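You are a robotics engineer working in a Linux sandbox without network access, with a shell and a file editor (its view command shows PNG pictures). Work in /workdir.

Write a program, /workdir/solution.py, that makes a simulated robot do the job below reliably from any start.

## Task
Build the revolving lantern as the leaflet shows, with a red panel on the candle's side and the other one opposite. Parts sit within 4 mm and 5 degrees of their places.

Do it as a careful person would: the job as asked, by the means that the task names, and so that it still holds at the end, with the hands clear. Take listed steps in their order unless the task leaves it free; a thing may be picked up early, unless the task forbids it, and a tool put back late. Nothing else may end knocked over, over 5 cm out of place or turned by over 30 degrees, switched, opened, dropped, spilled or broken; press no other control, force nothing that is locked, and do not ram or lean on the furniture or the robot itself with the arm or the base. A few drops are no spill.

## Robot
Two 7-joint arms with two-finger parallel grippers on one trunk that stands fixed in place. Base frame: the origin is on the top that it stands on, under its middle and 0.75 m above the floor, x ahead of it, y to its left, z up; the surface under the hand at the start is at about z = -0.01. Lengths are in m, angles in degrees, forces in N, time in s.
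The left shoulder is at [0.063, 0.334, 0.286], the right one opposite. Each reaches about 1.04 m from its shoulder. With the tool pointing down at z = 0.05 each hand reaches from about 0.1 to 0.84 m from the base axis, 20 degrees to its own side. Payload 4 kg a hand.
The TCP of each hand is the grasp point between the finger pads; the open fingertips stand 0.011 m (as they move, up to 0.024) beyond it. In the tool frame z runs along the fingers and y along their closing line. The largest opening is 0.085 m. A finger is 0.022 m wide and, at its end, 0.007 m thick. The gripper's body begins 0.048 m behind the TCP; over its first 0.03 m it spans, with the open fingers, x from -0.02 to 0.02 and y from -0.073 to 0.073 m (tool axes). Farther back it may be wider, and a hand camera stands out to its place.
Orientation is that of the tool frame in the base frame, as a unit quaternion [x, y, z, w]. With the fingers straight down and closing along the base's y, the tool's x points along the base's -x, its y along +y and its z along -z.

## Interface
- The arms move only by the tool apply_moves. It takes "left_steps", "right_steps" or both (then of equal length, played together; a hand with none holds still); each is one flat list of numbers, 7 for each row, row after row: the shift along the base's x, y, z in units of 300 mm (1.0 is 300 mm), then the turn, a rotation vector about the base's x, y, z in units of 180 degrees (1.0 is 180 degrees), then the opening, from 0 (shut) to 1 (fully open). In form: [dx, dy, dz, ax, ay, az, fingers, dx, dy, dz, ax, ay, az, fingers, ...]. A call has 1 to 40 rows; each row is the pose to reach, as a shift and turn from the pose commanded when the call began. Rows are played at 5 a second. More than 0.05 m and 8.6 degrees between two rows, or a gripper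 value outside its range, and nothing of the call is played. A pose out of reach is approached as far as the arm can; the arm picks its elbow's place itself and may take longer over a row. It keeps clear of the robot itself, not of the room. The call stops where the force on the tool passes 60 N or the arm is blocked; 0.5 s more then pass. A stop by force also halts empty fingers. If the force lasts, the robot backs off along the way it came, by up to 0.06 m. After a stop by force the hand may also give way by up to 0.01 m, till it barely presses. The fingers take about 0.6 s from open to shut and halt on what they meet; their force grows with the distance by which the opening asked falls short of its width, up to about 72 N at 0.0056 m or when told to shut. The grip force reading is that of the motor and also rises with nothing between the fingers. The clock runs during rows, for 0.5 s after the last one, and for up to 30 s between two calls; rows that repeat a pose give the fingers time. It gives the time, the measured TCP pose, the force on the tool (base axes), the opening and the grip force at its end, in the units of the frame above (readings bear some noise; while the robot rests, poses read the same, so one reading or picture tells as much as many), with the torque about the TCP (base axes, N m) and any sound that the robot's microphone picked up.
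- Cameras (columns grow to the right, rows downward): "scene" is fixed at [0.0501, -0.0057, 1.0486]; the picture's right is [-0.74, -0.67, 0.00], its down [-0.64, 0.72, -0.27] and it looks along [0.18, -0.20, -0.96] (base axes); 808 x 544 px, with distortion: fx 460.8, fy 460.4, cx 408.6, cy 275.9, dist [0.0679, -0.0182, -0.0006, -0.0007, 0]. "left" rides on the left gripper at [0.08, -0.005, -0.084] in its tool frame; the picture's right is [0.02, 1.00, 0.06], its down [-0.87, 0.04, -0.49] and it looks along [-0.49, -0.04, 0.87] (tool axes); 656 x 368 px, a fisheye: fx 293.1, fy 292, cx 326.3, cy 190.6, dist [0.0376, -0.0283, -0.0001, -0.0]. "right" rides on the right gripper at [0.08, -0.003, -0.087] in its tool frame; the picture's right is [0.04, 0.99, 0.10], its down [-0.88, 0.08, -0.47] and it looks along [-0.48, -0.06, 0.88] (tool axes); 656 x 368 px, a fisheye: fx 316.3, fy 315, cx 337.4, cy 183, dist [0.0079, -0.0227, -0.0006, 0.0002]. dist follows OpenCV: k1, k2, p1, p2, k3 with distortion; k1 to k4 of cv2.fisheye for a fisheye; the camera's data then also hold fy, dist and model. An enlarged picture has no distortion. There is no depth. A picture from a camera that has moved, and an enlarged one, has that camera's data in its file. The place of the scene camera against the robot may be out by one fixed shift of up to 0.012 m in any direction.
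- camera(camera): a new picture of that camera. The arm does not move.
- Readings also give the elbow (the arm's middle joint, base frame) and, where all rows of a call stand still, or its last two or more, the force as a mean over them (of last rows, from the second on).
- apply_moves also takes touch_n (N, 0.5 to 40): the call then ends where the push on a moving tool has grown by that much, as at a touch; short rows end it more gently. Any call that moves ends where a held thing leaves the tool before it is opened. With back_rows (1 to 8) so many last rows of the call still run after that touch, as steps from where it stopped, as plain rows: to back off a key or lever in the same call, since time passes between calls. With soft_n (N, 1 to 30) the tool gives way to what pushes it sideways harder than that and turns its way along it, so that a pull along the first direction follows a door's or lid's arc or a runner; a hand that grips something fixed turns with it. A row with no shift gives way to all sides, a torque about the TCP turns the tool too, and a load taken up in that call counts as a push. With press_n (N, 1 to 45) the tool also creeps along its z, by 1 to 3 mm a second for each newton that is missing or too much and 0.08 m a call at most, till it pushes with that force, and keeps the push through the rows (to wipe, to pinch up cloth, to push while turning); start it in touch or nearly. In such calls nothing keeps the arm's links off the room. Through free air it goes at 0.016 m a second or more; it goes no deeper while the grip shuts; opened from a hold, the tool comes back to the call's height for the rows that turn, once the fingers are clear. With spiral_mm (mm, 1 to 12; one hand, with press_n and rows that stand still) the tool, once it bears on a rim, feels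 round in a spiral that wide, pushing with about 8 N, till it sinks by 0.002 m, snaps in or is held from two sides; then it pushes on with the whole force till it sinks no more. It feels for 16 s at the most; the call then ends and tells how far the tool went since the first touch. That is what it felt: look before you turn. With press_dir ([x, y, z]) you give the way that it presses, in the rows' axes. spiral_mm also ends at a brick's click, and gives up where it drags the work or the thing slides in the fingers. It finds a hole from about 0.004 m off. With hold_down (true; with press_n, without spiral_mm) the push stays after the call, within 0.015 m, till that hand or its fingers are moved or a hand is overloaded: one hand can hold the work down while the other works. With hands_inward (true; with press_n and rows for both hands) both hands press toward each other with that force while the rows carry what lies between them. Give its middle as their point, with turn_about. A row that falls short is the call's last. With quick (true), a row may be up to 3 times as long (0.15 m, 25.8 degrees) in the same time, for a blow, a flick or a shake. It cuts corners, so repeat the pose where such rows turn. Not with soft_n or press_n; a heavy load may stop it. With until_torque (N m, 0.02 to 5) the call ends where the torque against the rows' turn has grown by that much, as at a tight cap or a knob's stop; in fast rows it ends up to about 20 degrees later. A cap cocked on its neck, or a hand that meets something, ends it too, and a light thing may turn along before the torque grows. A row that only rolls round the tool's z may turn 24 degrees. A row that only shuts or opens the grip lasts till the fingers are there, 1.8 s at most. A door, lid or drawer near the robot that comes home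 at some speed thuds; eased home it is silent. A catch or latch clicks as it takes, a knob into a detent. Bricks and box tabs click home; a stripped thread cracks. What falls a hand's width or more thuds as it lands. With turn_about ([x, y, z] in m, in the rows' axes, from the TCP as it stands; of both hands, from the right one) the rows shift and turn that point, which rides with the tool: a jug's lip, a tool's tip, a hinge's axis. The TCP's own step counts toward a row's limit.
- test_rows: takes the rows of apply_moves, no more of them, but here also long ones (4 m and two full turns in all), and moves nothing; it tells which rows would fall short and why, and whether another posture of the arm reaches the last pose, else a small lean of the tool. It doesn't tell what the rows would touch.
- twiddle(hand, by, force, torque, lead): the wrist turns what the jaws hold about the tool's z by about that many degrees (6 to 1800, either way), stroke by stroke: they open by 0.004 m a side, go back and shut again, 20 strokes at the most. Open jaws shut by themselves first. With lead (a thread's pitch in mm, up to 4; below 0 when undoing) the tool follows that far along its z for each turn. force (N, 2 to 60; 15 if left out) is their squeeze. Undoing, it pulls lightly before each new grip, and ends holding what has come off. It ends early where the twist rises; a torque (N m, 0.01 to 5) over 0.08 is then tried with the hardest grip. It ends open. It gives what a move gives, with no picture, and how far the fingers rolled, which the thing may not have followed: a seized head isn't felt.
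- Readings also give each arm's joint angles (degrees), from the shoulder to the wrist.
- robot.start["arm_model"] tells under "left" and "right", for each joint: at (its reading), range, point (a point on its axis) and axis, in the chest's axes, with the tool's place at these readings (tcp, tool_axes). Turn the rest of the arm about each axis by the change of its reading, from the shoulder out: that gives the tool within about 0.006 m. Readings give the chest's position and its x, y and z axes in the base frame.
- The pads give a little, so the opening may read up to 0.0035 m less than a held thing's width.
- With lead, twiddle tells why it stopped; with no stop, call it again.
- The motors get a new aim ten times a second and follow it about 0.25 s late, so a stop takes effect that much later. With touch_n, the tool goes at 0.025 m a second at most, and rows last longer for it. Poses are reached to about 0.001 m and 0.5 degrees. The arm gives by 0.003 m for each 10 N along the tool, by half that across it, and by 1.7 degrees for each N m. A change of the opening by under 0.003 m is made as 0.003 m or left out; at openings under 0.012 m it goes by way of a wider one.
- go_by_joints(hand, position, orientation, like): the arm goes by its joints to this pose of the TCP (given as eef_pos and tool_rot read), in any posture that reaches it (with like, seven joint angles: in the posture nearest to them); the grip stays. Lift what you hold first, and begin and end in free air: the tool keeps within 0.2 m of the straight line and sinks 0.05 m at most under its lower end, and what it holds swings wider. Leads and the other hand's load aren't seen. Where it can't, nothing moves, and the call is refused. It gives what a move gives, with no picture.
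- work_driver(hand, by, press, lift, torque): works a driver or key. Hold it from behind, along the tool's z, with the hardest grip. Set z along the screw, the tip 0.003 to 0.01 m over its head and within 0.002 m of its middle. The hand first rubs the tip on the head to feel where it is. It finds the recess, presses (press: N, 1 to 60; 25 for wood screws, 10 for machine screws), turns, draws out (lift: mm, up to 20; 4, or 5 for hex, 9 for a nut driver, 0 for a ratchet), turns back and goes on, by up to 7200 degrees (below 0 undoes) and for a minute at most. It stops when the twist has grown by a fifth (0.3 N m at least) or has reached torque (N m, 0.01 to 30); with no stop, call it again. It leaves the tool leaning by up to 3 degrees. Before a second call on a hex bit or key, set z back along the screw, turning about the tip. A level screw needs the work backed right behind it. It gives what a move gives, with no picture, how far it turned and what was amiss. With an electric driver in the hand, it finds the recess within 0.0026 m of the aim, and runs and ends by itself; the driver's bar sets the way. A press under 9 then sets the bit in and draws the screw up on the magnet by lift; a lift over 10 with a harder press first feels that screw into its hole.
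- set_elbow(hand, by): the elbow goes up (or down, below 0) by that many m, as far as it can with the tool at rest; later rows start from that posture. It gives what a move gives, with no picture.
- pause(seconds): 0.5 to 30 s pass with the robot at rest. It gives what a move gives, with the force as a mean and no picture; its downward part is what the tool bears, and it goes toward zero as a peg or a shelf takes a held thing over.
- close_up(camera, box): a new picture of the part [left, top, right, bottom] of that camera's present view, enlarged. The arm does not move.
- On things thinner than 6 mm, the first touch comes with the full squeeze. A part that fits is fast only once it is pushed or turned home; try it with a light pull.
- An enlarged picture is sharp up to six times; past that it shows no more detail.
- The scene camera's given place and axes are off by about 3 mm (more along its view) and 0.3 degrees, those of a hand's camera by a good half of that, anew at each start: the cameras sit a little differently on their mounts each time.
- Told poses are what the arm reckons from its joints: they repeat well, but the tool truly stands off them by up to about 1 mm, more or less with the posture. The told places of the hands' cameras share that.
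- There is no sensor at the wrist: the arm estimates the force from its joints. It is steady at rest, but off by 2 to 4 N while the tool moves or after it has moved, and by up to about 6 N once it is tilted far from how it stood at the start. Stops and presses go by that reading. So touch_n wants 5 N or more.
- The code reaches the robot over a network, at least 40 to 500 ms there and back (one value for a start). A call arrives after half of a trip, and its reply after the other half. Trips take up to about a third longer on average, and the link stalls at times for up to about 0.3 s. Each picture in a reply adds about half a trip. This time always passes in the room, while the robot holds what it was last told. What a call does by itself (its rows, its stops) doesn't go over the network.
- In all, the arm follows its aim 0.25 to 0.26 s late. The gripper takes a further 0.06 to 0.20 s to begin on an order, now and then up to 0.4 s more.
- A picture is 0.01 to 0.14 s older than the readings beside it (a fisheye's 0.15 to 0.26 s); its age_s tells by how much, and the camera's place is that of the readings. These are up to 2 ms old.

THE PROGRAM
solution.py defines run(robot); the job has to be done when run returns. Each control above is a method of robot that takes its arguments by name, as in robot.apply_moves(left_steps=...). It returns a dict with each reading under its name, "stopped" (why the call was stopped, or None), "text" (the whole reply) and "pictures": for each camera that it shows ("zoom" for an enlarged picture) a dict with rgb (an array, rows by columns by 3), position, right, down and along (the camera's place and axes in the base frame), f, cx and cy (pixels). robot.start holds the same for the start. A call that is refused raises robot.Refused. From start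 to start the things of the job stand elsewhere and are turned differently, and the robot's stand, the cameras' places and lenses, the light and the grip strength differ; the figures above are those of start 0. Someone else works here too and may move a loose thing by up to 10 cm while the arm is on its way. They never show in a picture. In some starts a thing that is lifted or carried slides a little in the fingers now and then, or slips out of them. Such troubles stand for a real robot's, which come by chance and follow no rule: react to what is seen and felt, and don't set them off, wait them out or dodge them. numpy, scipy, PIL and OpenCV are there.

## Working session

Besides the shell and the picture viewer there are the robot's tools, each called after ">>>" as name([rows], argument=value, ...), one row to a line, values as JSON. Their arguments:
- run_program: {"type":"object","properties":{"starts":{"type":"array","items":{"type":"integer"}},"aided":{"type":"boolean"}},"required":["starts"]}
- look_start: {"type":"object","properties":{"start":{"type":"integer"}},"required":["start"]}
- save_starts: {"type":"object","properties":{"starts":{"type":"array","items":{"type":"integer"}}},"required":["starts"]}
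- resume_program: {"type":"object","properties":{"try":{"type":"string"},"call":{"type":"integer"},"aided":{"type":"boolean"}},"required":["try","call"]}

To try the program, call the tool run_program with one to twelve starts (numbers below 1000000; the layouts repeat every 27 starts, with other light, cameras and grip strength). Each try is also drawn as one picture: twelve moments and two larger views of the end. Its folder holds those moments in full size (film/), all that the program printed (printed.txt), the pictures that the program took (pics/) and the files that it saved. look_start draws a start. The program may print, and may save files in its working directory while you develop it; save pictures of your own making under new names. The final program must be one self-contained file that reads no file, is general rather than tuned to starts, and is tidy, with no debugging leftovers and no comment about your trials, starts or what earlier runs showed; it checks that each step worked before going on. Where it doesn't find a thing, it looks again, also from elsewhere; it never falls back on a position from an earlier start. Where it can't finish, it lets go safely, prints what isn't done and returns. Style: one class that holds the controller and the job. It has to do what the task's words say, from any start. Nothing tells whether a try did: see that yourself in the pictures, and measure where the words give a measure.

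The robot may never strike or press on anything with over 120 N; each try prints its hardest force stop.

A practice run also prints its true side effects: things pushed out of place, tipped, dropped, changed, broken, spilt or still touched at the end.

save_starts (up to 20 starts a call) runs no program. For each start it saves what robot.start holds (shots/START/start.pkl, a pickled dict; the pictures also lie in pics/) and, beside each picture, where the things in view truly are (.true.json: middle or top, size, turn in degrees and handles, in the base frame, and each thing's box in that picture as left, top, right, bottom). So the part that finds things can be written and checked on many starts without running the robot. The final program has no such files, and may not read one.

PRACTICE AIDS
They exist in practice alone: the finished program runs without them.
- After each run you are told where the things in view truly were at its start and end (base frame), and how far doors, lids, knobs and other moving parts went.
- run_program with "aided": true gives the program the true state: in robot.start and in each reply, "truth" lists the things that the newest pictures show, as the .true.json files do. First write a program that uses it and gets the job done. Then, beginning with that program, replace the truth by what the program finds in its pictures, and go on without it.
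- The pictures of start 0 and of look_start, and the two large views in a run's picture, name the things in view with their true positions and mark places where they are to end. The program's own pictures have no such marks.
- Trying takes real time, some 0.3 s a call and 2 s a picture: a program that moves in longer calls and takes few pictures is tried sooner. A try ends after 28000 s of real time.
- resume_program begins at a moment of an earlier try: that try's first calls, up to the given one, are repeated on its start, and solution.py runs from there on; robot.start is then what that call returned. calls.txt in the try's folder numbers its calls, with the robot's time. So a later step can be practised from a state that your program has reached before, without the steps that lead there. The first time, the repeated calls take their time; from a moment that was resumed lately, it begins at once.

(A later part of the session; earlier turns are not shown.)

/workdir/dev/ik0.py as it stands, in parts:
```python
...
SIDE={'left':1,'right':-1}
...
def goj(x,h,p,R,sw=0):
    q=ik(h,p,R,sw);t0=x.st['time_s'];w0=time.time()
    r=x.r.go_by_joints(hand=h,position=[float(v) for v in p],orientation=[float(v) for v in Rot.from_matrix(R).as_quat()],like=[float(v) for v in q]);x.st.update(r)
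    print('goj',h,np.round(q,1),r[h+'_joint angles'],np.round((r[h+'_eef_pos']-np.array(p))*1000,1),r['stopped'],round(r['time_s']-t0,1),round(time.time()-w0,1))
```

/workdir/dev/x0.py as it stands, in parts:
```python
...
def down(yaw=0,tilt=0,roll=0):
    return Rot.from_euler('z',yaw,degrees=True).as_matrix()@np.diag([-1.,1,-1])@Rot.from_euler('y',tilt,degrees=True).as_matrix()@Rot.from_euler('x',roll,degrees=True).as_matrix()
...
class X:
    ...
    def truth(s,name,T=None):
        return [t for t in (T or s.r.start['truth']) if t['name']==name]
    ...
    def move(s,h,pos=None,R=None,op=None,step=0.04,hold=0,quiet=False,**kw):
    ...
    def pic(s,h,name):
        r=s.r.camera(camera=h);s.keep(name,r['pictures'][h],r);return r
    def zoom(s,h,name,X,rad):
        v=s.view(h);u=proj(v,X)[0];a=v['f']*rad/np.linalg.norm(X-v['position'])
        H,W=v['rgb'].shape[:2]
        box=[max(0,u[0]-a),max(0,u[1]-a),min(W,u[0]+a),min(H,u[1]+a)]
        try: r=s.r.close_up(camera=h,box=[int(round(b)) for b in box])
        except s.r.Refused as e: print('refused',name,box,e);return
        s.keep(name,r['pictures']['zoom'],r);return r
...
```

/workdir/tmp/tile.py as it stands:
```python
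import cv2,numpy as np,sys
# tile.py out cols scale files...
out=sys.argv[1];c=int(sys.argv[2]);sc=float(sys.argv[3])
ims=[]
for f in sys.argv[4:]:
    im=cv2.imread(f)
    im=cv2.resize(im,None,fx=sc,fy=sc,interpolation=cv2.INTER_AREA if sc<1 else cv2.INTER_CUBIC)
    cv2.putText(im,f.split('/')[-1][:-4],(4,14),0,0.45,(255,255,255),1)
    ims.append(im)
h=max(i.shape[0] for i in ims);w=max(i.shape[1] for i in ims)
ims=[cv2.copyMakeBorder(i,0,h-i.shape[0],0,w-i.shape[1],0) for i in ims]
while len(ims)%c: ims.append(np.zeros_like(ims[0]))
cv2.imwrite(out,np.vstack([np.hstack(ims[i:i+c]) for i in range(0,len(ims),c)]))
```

View /workdir/tmp/a.png

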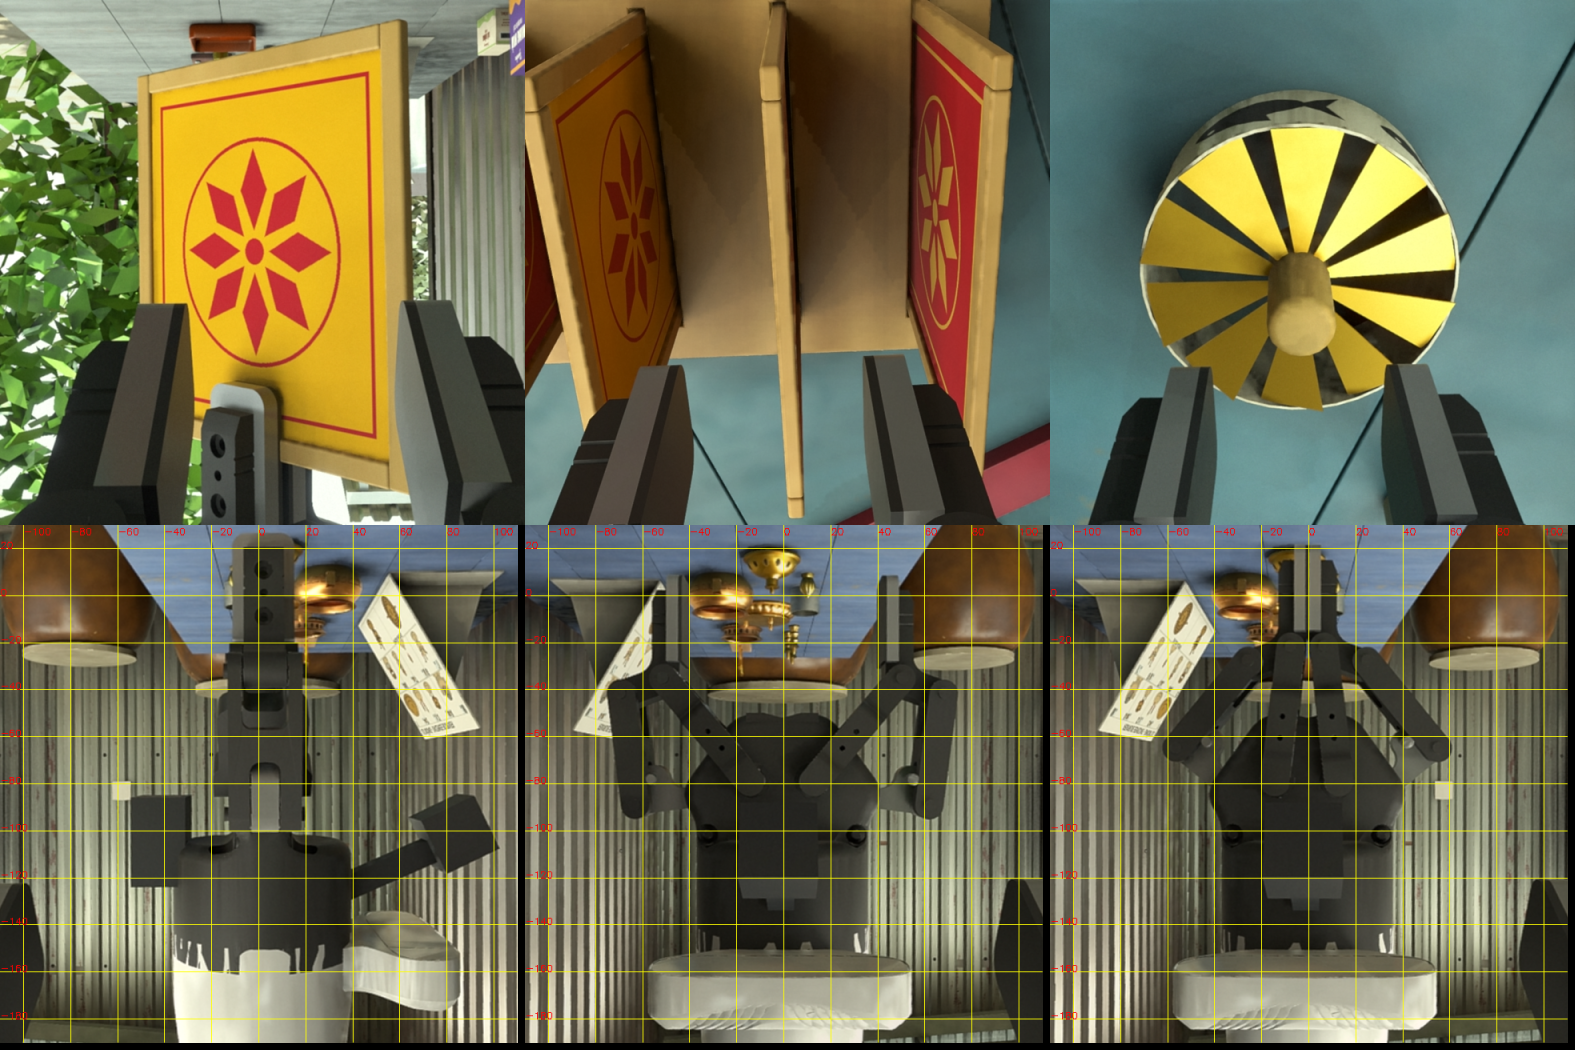

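```bash
cd /workdir
cat dev/x0.py dev/ik0.py > solution.py; cat >> solution.py <<'E'
def run(robot):
    x=X(robot)
    goj(x,'left',[0.3,0.6,0.35],down(180))
    h='right'
    t=x.truth('lantern post')[1]
    for yaw,w,step,off in [(184,0,0.02,(0,0)),(184,0,0.002,(0,0)),(184,0.014,0.002,(0,0)),(184,0.014,0.02,(0,0)),(274,0.014,0.002,(0,0)),(274,0,0.02,(0,0)),(274,0.014,0.002,(0.002,0)),(184,0.014,0.002,(0,0.002)),(184,0.014,0.002,(0,-0.002))]:
        c=np.array(t['centre'])+[*off,0];top=0.145;R=down(yaw)
        x.move(h,op=0.035,hold=2,quiet=True)
        goj(x,h,[c[0],c[1],0.2],R)
        x.move(h,[c[0],c[1],top-0.012],R,step=0.01,quiet=True)
        x.move(h,op=w,hold=3,quiet=True);f0=np.array(x.st[h+'_force'])
        x.move(h,[c[0],c[1],top+0.006],R,step=step,quiet=True)
        r=x.zoom(h,'p',np.array([c[0],c[1],0.03]),0.15)
        print('TEST',yaw,w,step,off,x.st[h+'_gripper_force'],np.round(x.st[h+'_force']-f0,1),[(u['centre'],u['tilt']) for u in r['truth'] if 'post rack' in u['name']])
        x.move(h,[c[0],c[1],top-0.011],R,step=0.004,touch_n=6,quiet=True)
        x.move(h,op=0.035,hold=3,quiet=True)
        x.move(h,[c[0],c[1],0.2],R,quiet=True)
        r=x.zoom(h,'p',np.array([c[0],c[1],0.1]),0.05)
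        t=min(x.truth('lantern post',r['truth']),key=lambda u:np.linalg.norm(u['centre']-c))
E
```

```text
(no output)
```

>>> run_program(starts=[1], aided=true)

```text
start 1: the program ran to its end; ended at 184 s after 91 calls; force stops 0; side effects: none; picture: runs/008_start1/film.png
truly, at the start (base frame, m): lantern base middle [0.205, -0.021, 0.012], turned 97.0 degrees; lantern post middle [0.229, 0.381, 0.072], turned 97.0 degrees; lantern post middle [0.241, 0.183, 0.072], turned -176.0 degrees; lantern post middle [0.235, 0.282, 0.072], turned 90.0 degrees; lantern post middle [0.238, 0.233, 0.072], turned -87.0 degrees; spindle middle [0.232, 0.332, 0.045], turned -8.0 degrees; short candle middle [0.155, 0.249, 0.009], turned -16.0 degrees; fish drum middle [0.355, 0.216, 0.02], turned 6.0 degrees; red panel middle [0.397, -0.187, 0.051], turned -86.0 degrees; yellow panel middle [0.318, -0.193, 0.051], turned 94.0 degrees; yellow panel middle [0.279, -0.196, 0.051], turned -86.0 degrees; red panel middle [0.358, -0.19, 0.051], turned 94.0 degrees; lantern crown middle [0.369, -0.399, 0.013], turned 112.0 degrees; leaflet middle [0.574, 0.152, 0.123], turned -86.0 degrees; panel rack middle [0.338, -0.192, 0.005], turned -86.0 degrees; stack of craft paper middle [0.631, -0.473, -0.001], turned -107.0 degrees
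truly, at the end (base frame, m): lantern base middle [0.205, -0.021, 0.012], turned 97.0 degrees; lantern post middle [0.231, 0.383, 0.072], turned 96.0 degrees; lantern post middle [0.244, 0.185, 0.072], turned -176.0 degrees; lantern post middle [0.238, 0.284, 0.072], turned 92.0 degrees; lantern post middle [0.241, 0.235, 0.072], turned -87.0 degrees; spindle middle [0.234, 0.334, 0.045], turned -7.0 degrees; short candle middle [0.155, 0.249, 0.009], turned -16.0 degrees; fish drum middle [0.355, 0.216, 0.02], turned 6.0 degrees; red panel middle [0.397, -0.187, 0.051], turned -86.0 degrees; yellow panel middle [0.318, -0.193, 0.051], turned 94.0 degrees; yellow panel middle [0.279, -0.196, 0.051], turned -86.0 degrees; red panel middle [0.358, -0.19, 0.051], turned 94.0 degrees; lantern crown middle [0.369, -0.399, 0.013], turned 112.0 degrees; post rack middle [0.238, 0.284, 0.007], turned -86.0 degrees; leaflet middle [0.574, 0.152, 0.123], turned -86.0 degrees; stack of craft paper middle [0.481, 0.512, -0.001], turned -113.0 degrees
goj left [-48.6   6.8   0.   91.2  -0.   82.   48.6] [-44.4, 6.8, 4.8, 91.3, -0.6, 82.0, 49.2] [ 0.5 -0.2 -0.1] None 5.7 3.3
goj right [ 70.4  36.6  -0.   74.6  -0.   68.7 -66.4] [69.5, 36.9, -1.6, 74.2, 1.0, 69.1, -67.3] [-0.3  0.4  0. ] None 11.4 6.6
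TEST 184 0 0.02 (0, 0) 78.8 [-2.3  0.1 -4.2] [([0.234, 0.28, 0.02], 2)]
goj right [ 70.5  36.7  -0.   74.4  -0.   68.9 -66.5] [69.7, 36.8, -1.6, 74.2, 1.1, 69.1, -67.4] [-0.1  0.1  0.3] None 1.3 0.6
TEST 184 0 0.002 (0, 0) 78.0 [ 2.9 -1.7 -5.7] [([0.234, 0.282, 0.024], 1)]
goj right [ 70.5  36.7  -0.   74.4  -0.   68.9 -66.5] [69.4, 36.9, -1.7, 74.3, 0.9, 68.9, -67.1] [ 0.4  0.4 -0.2] None 1.2 0.7
TEST 184 0.014 0.002 (0, 0) 38.2 [-0.8 -1.4 -3.1] [([0.236, 0.282, 0.023], 1)]
goj right [ 70.4  36.9   0.   74.1   0.   69.  -66.4] [69.4, 37.1, -1.6, 73.8, 0.9, 69.3, -67.1] [ 0.4 -0.3 -0.2] None 1.3 1.0
TEST 184 0.014 0.02 (0, 0) 37.9 [-1.  -0.1 -4.9] [([0.233, 0.283, 0.024], 1)]
goj right [70.4 37.  -0.  73.9 -0.  69.1 23.6] [69.6, 37.1, -1.6, 73.8, 1.3, 69.1, 22.6] [ 0.3 -0.1 -0.1] None 5.7 3.2
TEST 274 0.014 0.002 (0, 0) 37.8 [ 1.4  2.2 -5.7] [([0.235, 0.283, 0.024], 1)]
goj right [70.4 36.9  0.  74.1 -0.  69.  23.6] [68.7, 37.0, -2.9, 74.0, 1.9, 69.0, 22.2] [ 0.6 -0.1  0. ] None 1.2 0.8
TEST 274 0 0.02 (0, 0) 79.0 [-0.6 -0.2 -3.5] [([0.236, 0.284, 0.024], 0)]
goj right [70.2 37.  -0.  73.9 -0.  69.1 23.8] [68.9, 37.0, -2.4, 74.0, 1.6, 69.0, 22.5] [ 0.  -0.3  0. ] None 1.2 0.8
TEST 274 0.014 0.002 (0.002, 0) 37.3 [ 0.6  1.2 -5.2] [([0.236, 0.283, 0.024], 1)]
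goj right [ 70.2  37.1  -0.   73.7  -0.   69.2 -66.2] [70.8, 37.0, 1.3, 73.9, -1.0, 69.0, -65.2] [-0.1 -0.3 -0.1] None 5.7 3.6
TEST 184 0.014 0.002 (0, 0.002) 37.6 [ 0.5 -1.1 -3.7] [([0.237, 0.284, 0.025], 0)]
goj right [ 70.2  37.   -0.   73.9  -0.   69.1 -66.2] [70.3, 37.0, 0.2, 74.0, -0.1, 68.9, -66.2] [ 0.1  0.2 -0.2] None 1.3 0.8
TEST 184 0.014 0.002 (0, -0.002) 38.1 [-0.4  3.2 -3.8] [([0.237, 0.282, 0.022], 1)]
```

```bash
cd /workdir && cat dev/x0.py dev/ik0.py > solution.py; cat >> solution.py <<'E'
import builtins
def run(robot):
    x=X(robot)
    goj(x,'left',[0.3,0.6,0.35],down(180));goj(x,'right',[0.3,-0.6,0.35],down(180))
    last=None
    for t in sorted(x.truth('lantern post'),key=lambda t:t['centre'][1]):
        c=np.array(t['centre']);top=t['foot_top_z'][1];R=down((t['yaw']+45)%90-45+180)
        h='left' if np.hypot(c[0]-0.06,c[1]-0.33)>0.22 else 'right'
        if np.hypot(c[0]-0.06,c[1]-0.33*SIDE[h])>0.69: continue
        if last and last!=h: goj(x,last,[0.3,0.6*SIDE[last],0.35],down(180))
        last=h
        x.move(h,op=0.035,hold=2,quiet=True)
        goj(x,h,[c[0],c[1],0.26],R)
        x.move(h,[c[0],c[1],top-0.012],R,step=0.02,quiet=True)
        x.move(h,op=0.013,hold=3,quiet=True);f0=np.array(x.st[h+'_force'])
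        L=[]
        for dz in (1,2,4,8,16):
            x.move(h,[c[0],c[1],top-0.012+dz/1000],R,step=0.002,quiet=True)
            r=x.zoom(h,f'p{int(c[1]*1000)}_{dz}',np.array([c[0],c[1],0.03]),0.15)
            L.append((dz,round(float((x.st[h+'_force']-f0)[2]),1),[(u['centre'][2],u['tilt']) for u in r['truth'] if 'post rack' in u['name']]))
        print('TEST',h,c,t['yaw'],L)
        x.move(h,[c[0],c[1],top-0.011],R,step=0.004,touch_n=6,quiet=True)
        x.move(h,op=0.035,hold=3,quiet=True)
        x.move(h,[c[0],c[1],0.26],R,quiet=True)
E
sed -i "s/    print('goj'.*//" solution.py
```

```text
(no output)
```

>>> run_program(starts=[1,4,3], aided=true)

```text
start 1: the program ran to its end; ended at 106 s after 54 calls; force stops 0; side effects: none; picture: runs/009_start1/film.png
truly, at the start (base frame, m): lantern base middle [0.205, -0.021, 0.012], turned 97.0 degrees; lantern post middle [0.229, 0.381, 0.072], turned 97.0 degrees; lantern post middle [0.241, 0.183, 0.072], turned -176.0 degrees; lantern post middle [0.235, 0.282, 0.072], turned 90.0 degrees; lantern post middle [0.238, 0.233, 0.072], turned -87.0 degrees; spindle middle [0.232, 0.332, 0.045], turned -8.0 degrees; short candle middle [0.155, 0.249, 0.009], turned -16.0 degrees; fish drum middle [0.355, 0.216, 0.02], turned 6.0 degrees; red panel middle [0.397, -0.187, 0.051], turned -86.0 degrees; yellow panel middle [0.318, -0.193, 0.051], turned 94.0 degrees; yellow panel middle [0.279, -0.196, 0.051], turned -86.0 degrees; red panel middle [0.358, -0.19, 0.051], turned 94.0 degrees; lantern crown middle [0.369, -0.399, 0.013], turned 112.0 degrees; leaflet middle [0.574, 0.152, 0.123], turned -86.0 degrees; panel rack middle [0.338, -0.192, 0.005], turned -86.0 degrees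; stack of craft paper middle [0.631, -0.473, -0.001], turned -107.0 degrees
truly, at the end (base frame, m): lantern base middle [0.205, -0.021, 0.012], turned 97.0 degrees; lantern post middle [0.228, 0.381, 0.072], turned 97.0 degrees; lantern post middle [0.24, 0.183, 0.072], turned -176.0 degrees; lantern post middle [0.234, 0.282, 0.072], turned 90.0 degrees; lantern post middle [0.237, 0.233, 0.072], turned -87.0 degrees; spindle middle [0.231, 0.332, 0.045], turned -8.0 degrees; short candle middle [0.155, 0.249, 0.009], turned -16.0 degrees; fish drum middle [0.355, 0.216, 0.02], turned 6.0 degrees; red panel middle [0.397, -0.187, 0.051], turned -86.0 degrees; yellow panel middle [0.318, -0.193, 0.051], turned 94.0 degrees; yellow panel middle [0.279, -0.196, 0.051], turned -86.0 degrees; red panel middle [0.358, -0.19, 0.051], turned 94.0 degrees; lantern crown middle [0.369, -0.399, 0.013], turned 112.0 degrees; post rack middle [0.234, 0.282, 0.007], turned -86.0 degrees; leaflet middle [0.574, 0.152, 0.123], turned -86.0 degrees; stack of craft paper middle [0.481, 0.512, -0.001], turned -113.0 degrees
TEST left [0.241 0.183 0.072] -176.0 [(1, -0.6, [(0.007, 0)]), (2, -2.1, [(0.008, 0)]), (4, -5.0, [(0.009, 1)]), (8, -4.5, [(0.011, 2)]), (16, -6.4, [(0.021, 1)])]
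TEST right [0.238 0.233 0.072] -87.0 [(1, -0.6, [(0.007, 0)]), (2, 0.5, [(0.007, 0)]), (4, 0.9, [(0.007, 0)]), (8, -1.0, [(0.007, 0)]), (16, -2.3, [(0.007, 0)])]
TEST right [0.235 0.282 0.072] 90.0 [(1, 0.5, [(0.007, 0)]), (2, -0.4, [(0.007, 0)]), (4, -1.0, [(0.007, 0)]), (8, -0.3, [(0.007, 0)]), (16, -1.3, [(0.007, 0)])]

start 4: the program ran to its end; ended at 86 s after 70 calls; force stops 0; side effects: none; picture: runs/009_start4/film.png
truly, at the start (base frame, m): lantern base middle [0.319, -0.163, 0.011], turned -105.0 degrees; lantern post middle [0.226, 0.184, 0.074], turned -6.0 degrees; lantern post middle [0.219, 0.132, 0.074], turned 82.0 degrees; lantern post middle [0.197, -0.025, 0.074], turned 82.0 degrees; lantern post middle [0.211, 0.079, 0.074], turned 85.0 degrees; spindle middle [0.204, 0.027, 0.045], turned 96.0 degrees; short candle middle [0.275, 0.339, 0.007], turned 38.0 degrees; fish drum middle [0.345, 0.255, 0.019], turned 35.0 degrees; red panel middle [0.284, -0.351, 0.052], turned 69.0 degrees; yellow panel middle [0.322, -0.366, 0.052], turned 69.0 degrees; yellow panel middle [0.363, -0.382, 0.052], turned 69.0 degrees; red panel middle [0.402, -0.397, 0.052], turned 69.0 degrees; lantern crown middle [0.372, -0.619, 0.012], turned -81.0 degrees; panel rack middle [0.343, -0.374, 0.003], turned -111.0 degrees; leaflet middle [0.601, -0.178, 0.122], turned -100.0 degrees; post rack middle [0.211, 0.079, 0.005], turned -98.0 degrees
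truly, at the end (base frame, m): lantern base middle [0.319, -0.163, 0.011], turned -105.0 degrees; lantern post middle [0.227, 0.185, 0.074], turned -6.0 degrees; lantern post middle [0.22, 0.132, 0.074], turned 82.0 degrees; lantern post middle [0.198, -0.024, 0.074], turned 82.0 degrees; lantern post middle [0.212, 0.081, 0.074], turned 81.0 degrees; spindle middle [0.205, 0.029, 0.045], turned 97.0 degrees; short candle middle [0.275, 0.339, 0.007], turned 38.0 degrees; fish drum middle [0.345, 0.255, 0.019], turned 35.0 degrees; red panel middle [0.284, -0.351, 0.052], turned 69.0 degrees; yellow panel middle [0.322, -0.366, 0.052], turned 69.0 degrees; yellow panel middle [0.363, -0.382, 0.052], turned 69.0 degrees; red panel middle [0.402, -0.397, 0.052], turned 69.0 degrees; lantern crown middle [0.372, -0.619, 0.012], turned -81.0 degrees; post rack middle [0.212, 0.081, 0.005], turned -98.0 degrees; panel rack middle [0.343, -0.374, 0.003], turned -111.0 degrees; stack of craft paper middle [0.531, 0.31, -0.003], turned -128.0 degrees
TEST left [ 0.197 -0.025  0.074] 82.0 [(1, -0.1, [(0.005, 0)]), (2, -2.7, [(0.006, 0)]), (4, -5.9, [(0.008, 1)]), (8, -6.3, [(0.015, 0)]), (16, -4.7, [(0.022, 0)])]
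TEST left [0.211 0.079 0.074] 85.0 [(1, 0.2, [(0.005, 0)]), (2, -0.9, [(0.005, 0)]), (4, -0.8, [(0.005, 0)]), (8, -1.2, [(0.005, 0)]), (16, -1.4, [(0.005, 0)])]
TEST left [0.219 0.132 0.074] 82.0 [(1, -1.0, [(0.005, 0)]), (2, -0.4, [(0.005, 0)]), (4, 0.0, [(0.005, 0)]), (8, -1.5, [(0.005, 0)]), (16, -1.1, [(0.005, 0)])]
TEST left [0.226 0.184 0.074] -6.0 [(1, -0.5, [(0.005, 0)]), (2, -0.6, [(0.005, 0)]), (4, -0.8, [(0.005, 0)]), (8, -1.1, [(0.005, 0)]), (16, -1.4, [(0.005, 0)])]

start 3: the program ran to its end; ended at 107 s after 70 calls; force stops 0; side effects: none; picture: runs/009_start3/film.png
truly, at the start (base frame, m): lantern base middle [0.331, -0.161, 0.015], turned -119.0 degrees; lantern post middle [0.18, 0.129, 0.073], turned 85.0 degrees; lantern post middle [0.179, 0.082, 0.073], turned 89.0 degrees; lantern post middle [0.178, 0.034, 0.073], turned 84.0 degrees; lantern post middle [0.176, -0.062, 0.073], turned -91.0 degrees; spindle middle [0.177, -0.014, 0.047], turned 173.0 degrees; short candle middle [0.416, 0.171, 0.012], turned 99.0 degrees; fish drum middle [0.345, 0.352, 0.023], turned 169.0 degrees; red panel middle [0.207, -0.375, 0.052], turned 102.0 degrees; yellow panel middle [0.169, -0.383, 0.052], turned 102.0 degrees; yellow panel middle [0.244, -0.367, 0.052], turned 102.0 degrees; red panel middle [0.284, -0.359, 0.052], turned 102.0 degrees; lantern crown middle [0.264, -0.565, 0.016], turned -120.0 degrees; leaflet middle [0.592, -0.094, 0.136], turned -74.0 degrees; panel rack middle [0.226, -0.371, 0.008], turned -78.0 degrees; post rack middle [0.178, 0.034, 0.01], turned -91.0 degrees
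truly, at the end (base frame, m): lantern base middle [0.331, -0.161, 0.015], turned -119.0 degrees; lantern post middle [0.182, 0.129, 0.073], turned 85.0 degrees; lantern post middle [0.18, 0.081, 0.073], turned 89.0 degrees; lantern post middle [0.178, 0.033, 0.073], turned 85.0 degrees; lantern post middle [0.175, -0.063, 0.073], turned -92.0 degrees; spindle middle [0.176, -0.015, 0.047], turned 172.0 degrees; short candle middle [0.416, 0.171, 0.012], turned 99.0 degrees; fish drum middle [0.345, 0.352, 0.023], turned 169.0 degrees; red panel middle [0.207, -0.375, 0.052], turned 102.0 degrees; yellow panel middle [0.169, -0.383, 0.052], turned 102.0 degrees; yellow panel middle [0.244, -0.367, 0.052], turned 102.0 degrees; red panel middle [0.284, -0.359, 0.052], turned 102.0 degrees; lantern crown middle [0.264, -0.565, 0.016], turned -120.0 degrees; post rack middle [0.178, 0.033, 0.01], turned -92.0 degrees; panel rack middle [0.226, -0.371, 0.008], turned -78.0 degrees
TEST left [ 0.176 -0.062  0.073] -91.0 [(1, 0.1, [(0.01, 0)]), (2, -2.0, [(0.01, 0)]), (4, -2.9, [(0.012, 1)]), (8, -3.4, [(0.014, 2)]), (16, -2.3, [(0.023, 2)])]
TEST left [0.178 0.034 0.073] 84.0 [(1, -1.2, [(0.01, 0)]), (2, -0.8, [(0.01, 0)]), (4, -2.2, [(0.01, 0)]), (8, -0.4, [(0.01, 0)]), (16, -1.5, [(0.01, 0)])]
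TEST left [0.179 0.082 0.073] 89.0 [(1, -0.5, [(0.01, 0)]), (2, -0.7, [(0.01, 0)]), (4, -0.8, [(0.01, 0)]), (8, -1.0, [(0.01, 0)]), (16, -1.8, [(0.01, 0)])]
TEST left [0.18  0.129 0.073] 85.0 [(1, 0.4, [(0.01, 0)]), (2, -0.7, [(0.01, 0)]), (4, -0.6, [(0.01, 0)]), (8, 0.5, [(0.01, 0)]), (16, -0.2, [(0.01, 0)])]
```

```bash
cd /workdir && cat dev/x0.py dev/ik0.py > solution.py; cat >> solution.py <<'E'
def run(robot):
    x=X(robot)
    goj(x,'left',[0.35,0.45,0.35],down(180))
    P=sorted(x.truth('lantern post'),key=lambda t:t['centre'][1]);t=P[0]
    c=np.array(t['centre']);top=t['foot_top_z'][1];R=down((t['yaw']+45)%90-45+90)
    u=np.array(P[-1]['centre'])-c;u[2]=0;u/=np.linalg.norm(u);n=np.array([u[1],-u[0],0])
    h='right'
    x.move(h,op=0.035,hold=2,quiet=True);x.move('left',op=0,hold=2,quiet=True)
    goj(x,h,[c[0],c[1],0.26],R)
    Rl=down(np.degrees(np.arctan2(n[1],n[0]))+180+25,-35)
    tip=c+u*0.075+n*0.018;tip[2]=t['foot_top_z'][0]+0.022
    goj(x,'left',tip-Rl[:,2]*0.024+[0.05,0.03,0.2],Rl)
    x.move('left',tip-Rl[:,2]*0.024+[0.03,0.0,0.05],Rl)
    x.move('left',tip-Rl[:,2]*0.024+[0,0,0.015],Rl)
    x.move('left',tip-Rl[:,2]*0.024+[0,0,-0.005],Rl,step=0.003,touch_n=8)
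    r=x.move('left',hold=6,press_n=25,press_dir=[0,0,-1],hold_down=True)
    x.move(h,[c[0],c[1],top-0.012],R,step=0.02,quiet=True)
    x.move(h,op=0.0,hold=3,quiet=True);f0=np.array(x.st[h+'_force'])
    for dz in (1,2,3,4,6,8,12,16,20,24,28):
        x.move(h,[c[0],c[1],top-0.012+dz/1000],R,step=0.002,quiet=True)
        r=x.zoom(h,f'p{dz}',np.array([c[0],c[1],0.03]),0.15)
        print(dz,np.round(x.st[h+'_force']-f0,1),x.st['left_force'],[(u['centre'][2],u['tilt']) for u in r['truth'] if 'post rack' in u['name'] or np.linalg.norm((u['centre']-c)[:2])<0.02])
    x.pic('scene','sc')
E
sed -i "s/    print('goj'.*//" solution.py
```

```text
(no output)
```

>>> run_program(starts=[4,3], aided=true)

```text
start 4: the program ran to its end; ended at 40 s after 34 calls; force stops 0; side effects: feast post rack is still touched; feast post is still touched; picture: runs/010_start4/film.png
truly, at the start (base frame, m): lantern base middle [0.319, -0.163, 0.011], turned -105.0 degrees; lantern post middle [0.226, 0.184, 0.074], turned -6.0 degrees; lantern post middle [0.219, 0.132, 0.074], turned 82.0 degrees; lantern post middle [0.197, -0.025, 0.074], turned 82.0 degrees; lantern post middle [0.211, 0.079, 0.074], turned 85.0 degrees; spindle middle [0.204, 0.027, 0.045], turned 96.0 degrees; short candle middle [0.275, 0.339, 0.007], turned 38.0 degrees; fish drum middle [0.345, 0.255, 0.019], turned 35.0 degrees; red panel middle [0.284, -0.351, 0.052], turned 69.0 degrees; yellow panel middle [0.322, -0.366, 0.052], turned 69.0 degrees; yellow panel middle [0.363, -0.382, 0.052], turned 69.0 degrees; red panel middle [0.402, -0.397, 0.052], turned 69.0 degrees; lantern crown middle [0.372, -0.619, 0.012], turned -81.0 degrees; panel rack middle [0.343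, -0.374, 0.003], turned -111.0 degrees; leaflet middle [0.601, -0.178, 0.122], turned -100.0 degrees; post rack middle [0.211, 0.079, 0.005], turned -98.0 degrees
truly, at the end (base frame, m): lantern base middle [0.319, -0.163, 0.011], turned -105.0 degrees; lantern post middle [0.224, 0.179, 0.077], turned -6.0 degrees; lantern post middle [0.217, 0.127, 0.083], turned 82.0 degrees; lantern post middle [0.196, -0.029, 0.101], turned 82.0 degrees; lantern post middle [0.21, 0.075, 0.088], turned 85.0 degrees; spindle middle [0.202, 0.02, 0.065], turned 97.0 degrees; short candle middle [0.275, 0.339, 0.007], turned 38.0 degrees; fish drum middle [0.345, 0.255, 0.019], turned 35.0 degrees; red panel middle [0.284, -0.351, 0.052], turned 69.0 degrees; yellow panel middle [0.322, -0.366, 0.052], turned 69.0 degrees; yellow panel middle [0.363, -0.382, 0.052], turned 69.0 degrees; red panel middle [0.402, -0.397, 0.052], turned 69.0 degrees; lantern crown middle [0.372, -0.619, 0.012], turned -81.0 degrees; post rack middle [0.208, 0.068, 0.02], turned -98.0 degrees; stack of craft paper middle [0.531, 0.31, -0.003], turned -128.0 degrees; panel rack middle [0.343, -0.374, 0.003], turned -111.0 degrees
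left t 18.4 at [0.2676 0.0515 0.0882] err [-0.7  0.6 -0.5] [-0.11  0.31 -0.07] None F [-4.0, 0.1, -0.7] w 0.0 41.4 q [28.8, 40.5, -2.8, 107.1, -27.5, 60.5, -28.6] [] 1.1
left t 19.4 at [0.2381 0.0506 0.0547] err [-0.2 -0.3  1. ] [ 0.16 -0.49  0.01] None F [-2.7, 0.2, 0.1] w 0.0 41.2 q [30.1, 42.7, -4.4, 113.0, -30.1, 51.6, -26.4] [] 1.2
left t 21.2 at [0.2391 0.0502 0.0458] err [ 0.8 -0.7 12.1] [-0.04  0.07  0.03] stopped in row 6 (left hand): the force on the tool changed by as much as was asked; the commanded pose now lies on the row's line, as far along as the tool got F [-2.7, 0.2, -0.4] w 0.0 41.6 q [29.6, 44.3, -4.7, 112.6, -30.4, 51.0, -25.5] [] 3.2
left t 23.2 at [0.2391 0.0504 0.0456] err [ 0.   0.2 -0.2] [-0.23  0.33 -0.18] None F [-3.6, 3.2, 24.8] w 0.0 42.6 q [29.3, 44.6, -4.8, 112.4, -30.5, 51.3, -25.2] [] 6.8
1 [-1.1 -2.1  0. ] [-3.7, 3.3, 24.7] [(0.074, 0), (0.005, 0)]
2 [-0.8 -1.2 -6. ] [-3.5, 3.2, 24.7] [(0.074, 0), (0.005, 0)]
3 [  0.9  -1.5 -16.2] [-4.0, 3.0, 24.3] [(0.075, 0), (0.005, 0)]
4 [  1.3   0.3 -20.9] [-3.3, 3.2, 25.9] [(0.076, 0), (0.006, 0)]
6 [  1.6   1.2 -26.5] [-4.3, 0.9, 26.7] [(0.079, 1), (0.008, 1)]
8 [  2.4   2.5 -27.1] [-5.4, -0.6, 26.5] [(0.082, 2), (0.009, 2)]
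12 [  2.6   4.9 -28.5] [-5.1, -2.8, 26.8] [(0.086, 3), (0.011, 3)]
16 [  2.6   7.5 -29.9] [-6.0, -6.1, 27.3] [(0.09, 3), (0.013, 3)]
20 [  3.3   9.3 -31. ] [-6.1, -9.4, 27.9] [(0.094, 4), (0.016, 5)]
24 [  5.4  11.9 -31.9] [-6.8, -11.0, 26.4] [(0.098, 5), (0.018, 5)]
28 [  6.1  12.5 -32.3] [-7.9, -11.3, 27.3] [(0.101, 6), (0.02, 6)]

start 3: the program ran to its end; ended at 50 s after 34 calls; force stops 0; side effects: feast post rack is still touched; feast post is still touched; picture: runs/010_start3/film.png
truly, at the start (base frame, m): lantern base middle [0.331, -0.161, 0.015], turned -119.0 degrees; lantern post middle [0.18, 0.129, 0.073], turned 85.0 degrees; lantern post middle [0.179, 0.082, 0.073], turned 89.0 degrees; lantern post middle [0.178, 0.034, 0.073], turned 84.0 degrees; lantern post middle [0.176, -0.062, 0.073], turned -91.0 degrees; spindle middle [0.177, -0.014, 0.047], turned 173.0 degrees; short candle middle [0.416, 0.171, 0.012], turned 99.0 degrees; fish drum middle [0.345, 0.352, 0.023], turned 169.0 degrees; red panel middle [0.207, -0.375, 0.052], turned 102.0 degrees; yellow panel middle [0.169, -0.383, 0.052], turned 102.0 degrees; yellow panel middle [0.244, -0.367, 0.052], turned 102.0 degrees; red panel middle [0.284, -0.359, 0.052], turned 102.0 degrees; lantern crown middle [0.264, -0.565, 0.016], turned -120.0 degrees; leaflet middle [0.592, -0.094, 0.136], turned -74.0 degrees; panel rack middle [0.226, -0.371, 0.008], turned -78.0 degrees; post rack middle [0.178, 0.034, 0.01], turned -91.0 degrees
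truly, at the end (base frame, m): lantern base middle [0.331, -0.161, 0.015], turned -119.0 degrees; lantern post middle [0.181, 0.13, 0.073], turned 85.0 degrees; lantern post middle [0.18, 0.082, 0.073], turned 88.0 degrees; lantern post middle [0.178, 0.034, 0.073], turned 85.0 degrees; lantern post middle [0.175, -0.062, 0.077], turned -92.0 degrees; spindle middle [0.177, -0.014, 0.047], turned 172.0 degrees; short candle middle [0.416, 0.171, 0.012], turned 99.0 degrees; fish drum middle [0.345, 0.352, 0.023], turned 169.0 degrees; red panel middle [0.207, -0.375, 0.052], turned 102.0 degrees; yellow panel middle [0.169, -0.383, 0.052], turned 102.0 degrees; yellow panel middle [0.244, -0.367, 0.052], turned 102.0 degrees; red panel middle [0.284, -0.359, 0.052], turned 102.0 degrees; lantern crown middle [0.264, -0.565, 0.016], turned -120.0 degrees; post rack middle [0.177, 0.034, 0.01], turned -92.0 degrees; panel rack middle [0.226, -0.371, 0.008], turned -78.0 degrees; leaflet middle [0.592, -0.094, 0.136], turned -74.0 degrees
left t 20.5 at [0.2386 0.0182 0.0939] err [0.4 0.  0.2] [-0.29  0.55  0.23] None F [-1.0, -2.4, -1.1] w 0.0 25.0 q [32.3, 38.2, -3.3, 111.6, -34.7, 55.5, -32.9] [] 1.3
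left t 21.8 at [0.2077 0.0184 0.0587] err [-0.5  0.2  0. ] [ 0.14  0.12 -0.25] None F [0.1, -2.6, -0.5] w 0.0 24.9 q [33.7, 41.3, -5.6, 116.9, -38.0, 46.8, -29.6] [] 1.4
left t 23.8 at [0.2084 0.018  0.0492] err [ 0.2 -0.2 10.5] [ 0.14  0.12 -0.25] stopped in row 6 (left hand): the force on the tool changed by as much as was asked; the commanded pose now lies on the row's line, as far along as the tool got F [0.2, -2.5, 0.8] w 0.0 25.0 q [33.4, 42.6, -5.9, 116.9, -38.5, 45.6, -28.6] [] 3.4
left t 26.0 at [0.2082 0.0181 0.0491] err [-0.2  0.1 -0.1] [-0.21 -0.41  0.21] None F [-0.5, 1.2, 26.4] w 0.0 20.7 q [33.2, 42.5, -6.1, 117.4, -38.9, 45.0, -28.2] [] 8.8
1 [-0.4 -0.8 -3.3] [-0.4, 1.3, 26.3] [(0.073, 0), (0.01, 0)]
2 [-0.6 -1.  -2.9] [-0.4, 1.2, 26.3] [(0.075, 0), (0.01, 0)]
3 [ 2.7 -1.3 -7.9] [-0.4, 1.2, 26.4] [(0.075, 0), (0.01, 0)]
4 [  2.8  -0.3 -11.5] [-0.4, 1.2, 26.4] [(0.076, 0), (0.01, 0)]
6 [  2.4   0.1 -16.5] [-0.7, 0.9, 26.6] [(0.076, 0), (0.01, 0)]
8 [ 3.3 -0.5 -9.1] [-0.6, 1.1, 27.5] [(0.076, 0), (0.01, 0)]
12 [-0.2 -4.3  3.7] [-0.9, 0.8, 26.5] [(0.076, 0), (0.01, 0)]
16 [-1.1 -3.7  3.6] [-1.2, 1.0, 23.3] [(0.076, 0), (0.01, 0)]
20 [ 0.5 -0.3 -3.4] [-1.1, 1.4, 24.2] [(0.076, 0), (0.01, 0)]
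24 [  1.7   0.4 -11.1] [-0.8, 1.3, 24.2] [(0.077, 1), (0.01, 1)]
28 [ 1.2  0.7 -7.5] [-0.9, 0.7, 24.1] [(0.077, 1), (0.01, 1)]
```

```bash
cd /workdir && cat dev/x0.py dev/ik0.py > solution.py; cat >> solution.py <<'E'
def run(robot):
    x=X(robot)
    goj(x,'right',[0.3,-0.6,0.35],down(180))
    h='left'
    P=sorted(x.truth('lantern post'),key=lambda t:t['centre'][1])
    for t in P:
        c=np.array(t['centre']);top=t['foot_top_z'][1];R=down((t['yaw']+45)%90-45+180)
        if np.hypot(c[0]-0.06,c[1]-0.33)<0.2: continue
        x.move(h,op=0.035,hold=2,quiet=True)
        goj(x,h,[c[0],c[1],0.26],R)
        x.move(h,[c[0],c[1],top-0.012],R,step=0.02,quiet=True)
        x.move(h,op=0.013,hold=3,quiet=True);f0=np.array(x.st[h+'_force'])
        x.move(h,[c[0],c[1],top],R,step=0.002,quiet=True)
        r=x.zoom(h,'p',np.array([c[0],c[1],0.03]),0.15)
        print('TEST',c,t['yaw'],round(float((x.st[h+'_force']-f0)[2]),1),[(u['centre'][2],u['tilt']) for u in r['truth'] if 'post rack' in u['name']])
        x.move(h,[c[0],c[1],top-0.011],R,step=0.004,touch_n=6,quiet=True)
        x.move(h,op=0.035,hold=3,quiet=True)
        x.move(h,[c[0],c[1],0.26],R,quiet=True)
    t=x.truth('spindle')[0];c=np.array(t['centre']);top=t['foot_top_z'][1];R=down(90)
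    goj(x,h,[c[0],c[1],0.26],R)
    x.move(h,[c[0],c[1],top+0.006],R,step=0.02,quiet=True)
    x.move(h,op=0,hold=3)
    x.move(h,[c[0],c[1],top+0.04],R,step=0.004)
    x.move(h,[c[0],c[1],0.3],R)
    H=np.array([c[0],c[1],t['foot_top_z'][0]+0.022])
    for i,d in enumerate([(0.05,0.06),(0.06,-0.03)]):
        x.move(h,[c[0]+d[0],c[1]+d[1],0.27],R)
        x.zoom(h,f'hole{i}',H,0.03)
E
sed -i "s/    print('goj'.*//" solution.py
```

```text
(no output)
```

>>> run_program(starts=[8], aided=true)

```text
start 8: the program ran to its end; ended at 91 s after 46 calls; force stops 0; side effects: feast spindle is still touched; picture: runs/011_start8/film.png
truly, at the start (base frame, m): lantern base middle [0.245, -0.245, 0.014], turned -95.0 degrees; lantern post middle [0.229, 0.118, 0.079], turned 90.0 degrees; lantern post middle [0.23, 0.065, 0.079], turned 91.0 degrees; lantern post middle [0.231, 0.011, 0.079], turned 2.0 degrees; lantern post middle [0.231, -0.043, 0.079], turned -179.0 degrees; spindle middle [0.232, -0.096, 0.049], turned -108.0 degrees; short candle middle [0.134, 0.134, 0.011], turned 13.0 degrees; fish drum middle [0.415, -0.042, 0.022], turned -164.0 degrees; red panel middle [0.205, -0.41, 0.056], turned 80.0 degrees; yellow panel middle [0.333, -0.432, 0.056], turned 80.0 degrees; yellow panel middle [0.289, -0.425, 0.056], turned 80.0 degrees; red panel middle [0.248, -0.418, 0.056], turned 80.0 degrees; lantern crown middle [0.029, -0.559, 0.015], turned -72.0 degrees; leaflet middle [0.518, -0.356, 0.12], turned -82.0 degrees; post rack middle [0.231, 0.011, 0.009], turned -89.0 degrees; stack of craft paper middle [0.498, -0.711, -0.001], turned -116.0 degrees
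truly, at the end (base frame, m): lantern base middle [0.245, -0.245, 0.014], turned -95.0 degrees; lantern post middle [0.23, 0.118, 0.079], turned 90.0 degrees; lantern post middle [0.231, 0.065, 0.079], turned 91.0 degrees; lantern post middle [0.231, 0.011, 0.079], turned 2.0 degrees; lantern post middle [0.232, -0.043, 0.079], turned -179.0 degrees; spindle middle [0.292, -0.127, 0.214], turned -108.0 degrees; short candle middle [0.134, 0.134, 0.011], turned 13.0 degrees; fish drum middle [0.415, -0.042, 0.022], turned -164.0 degrees; red panel middle [0.205, -0.41, 0.056], turned 80.0 degrees; yellow panel middle [0.333, -0.432, 0.056], turned 80.0 degrees; yellow panel middle [0.289, -0.425, 0.056], turned 80.0 degrees; red panel middle [0.248, -0.418, 0.056], turned 80.0 degrees; lantern crown middle [0.029, -0.559, 0.015], turned -72.0 degrees; post rack middle [0.231, 0.011, 0.009], turned -89.0 degrees; leaflet middle [0.518, -0.356, 0.12], turned -82.0 degrees; panel rack middle [0.269, -0.421, 0.006], turned -100.0 degrees
TEST [ 0.231 -0.043  0.079] -179.0 -0.6 [(0.009, 0)]
TEST [0.231 0.011 0.079] 2.0 -0.4 [(0.009, 0)]
TEST [0.23  0.065 0.079] 91.0 -2.8 [(0.009, 0)]
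TEST [0.229 0.118 0.079] 90.0 -0.1 [(0.009, 0)]
left t 83.4 at [ 0.2322 -0.0955  0.1052] err [0.1 0.  0.5] [-0.08 -0.08  0.  ] None F [0.4, 1.1, -0.5] w 0.004 66.9 q [65.8, 34.0, -2.9, 100.5, 2.3, 45.6, 20.1] [] 2.3
left t 85.9 at [ 0.2324 -0.0958  0.1393] err [0.4 0.2 0.3] [0. 0. 0.] None F [0.8, 0.1, -0.6] w 0.004 66.7 q [66.6, 30.9, -1.7, 98.2, 1.1, 50.9, 21.2] [] 3.0
left t 87.7 at [ 0.2312 -0.0963  0.3002] err [-0.8 -0.3  0.2] [0. 0. 0.] None F [0.5, -0.2, -2.0] w 0.004 67.0 q [65.8, 21.4, -3.2, 81.2, 1.2, 77.5, 20.9] [] 2.1
left t 89.0 at [ 0.2821 -0.0357  0.2699] err [ 0.1  0.3 -0.1] [-0.16  0.    0.16] None F [0.1, -0.1, -0.8] w 0.004 66.6 q [57.1, 18.3, -1.9, 91.4, 0.6, 70.2, 30.8] [] 1.2
left t 90.7 at [ 0.2915 -0.1264  0.2693] err [-0.5 -0.4 -0.7] [ 0.16 -0.    0.  ] None F [2.1, 0.4, -0.1] w 0.004 66.1 q [62.4, 29.5, -0.9, 74.0, 0.5, 76.7, 26.6] [] 1.4
```

```bash
cd /workdir && python3 tmp/tile.py tmp/a.png 3 0.7 runs/011_start8/hole0.png runs/011_start8/hole1.png runs/010_start3/p1.png runs/010_start3/p6.png runs/010_start3/p16.png runs/010_start3/p28.png
```

```text
(no output)
```

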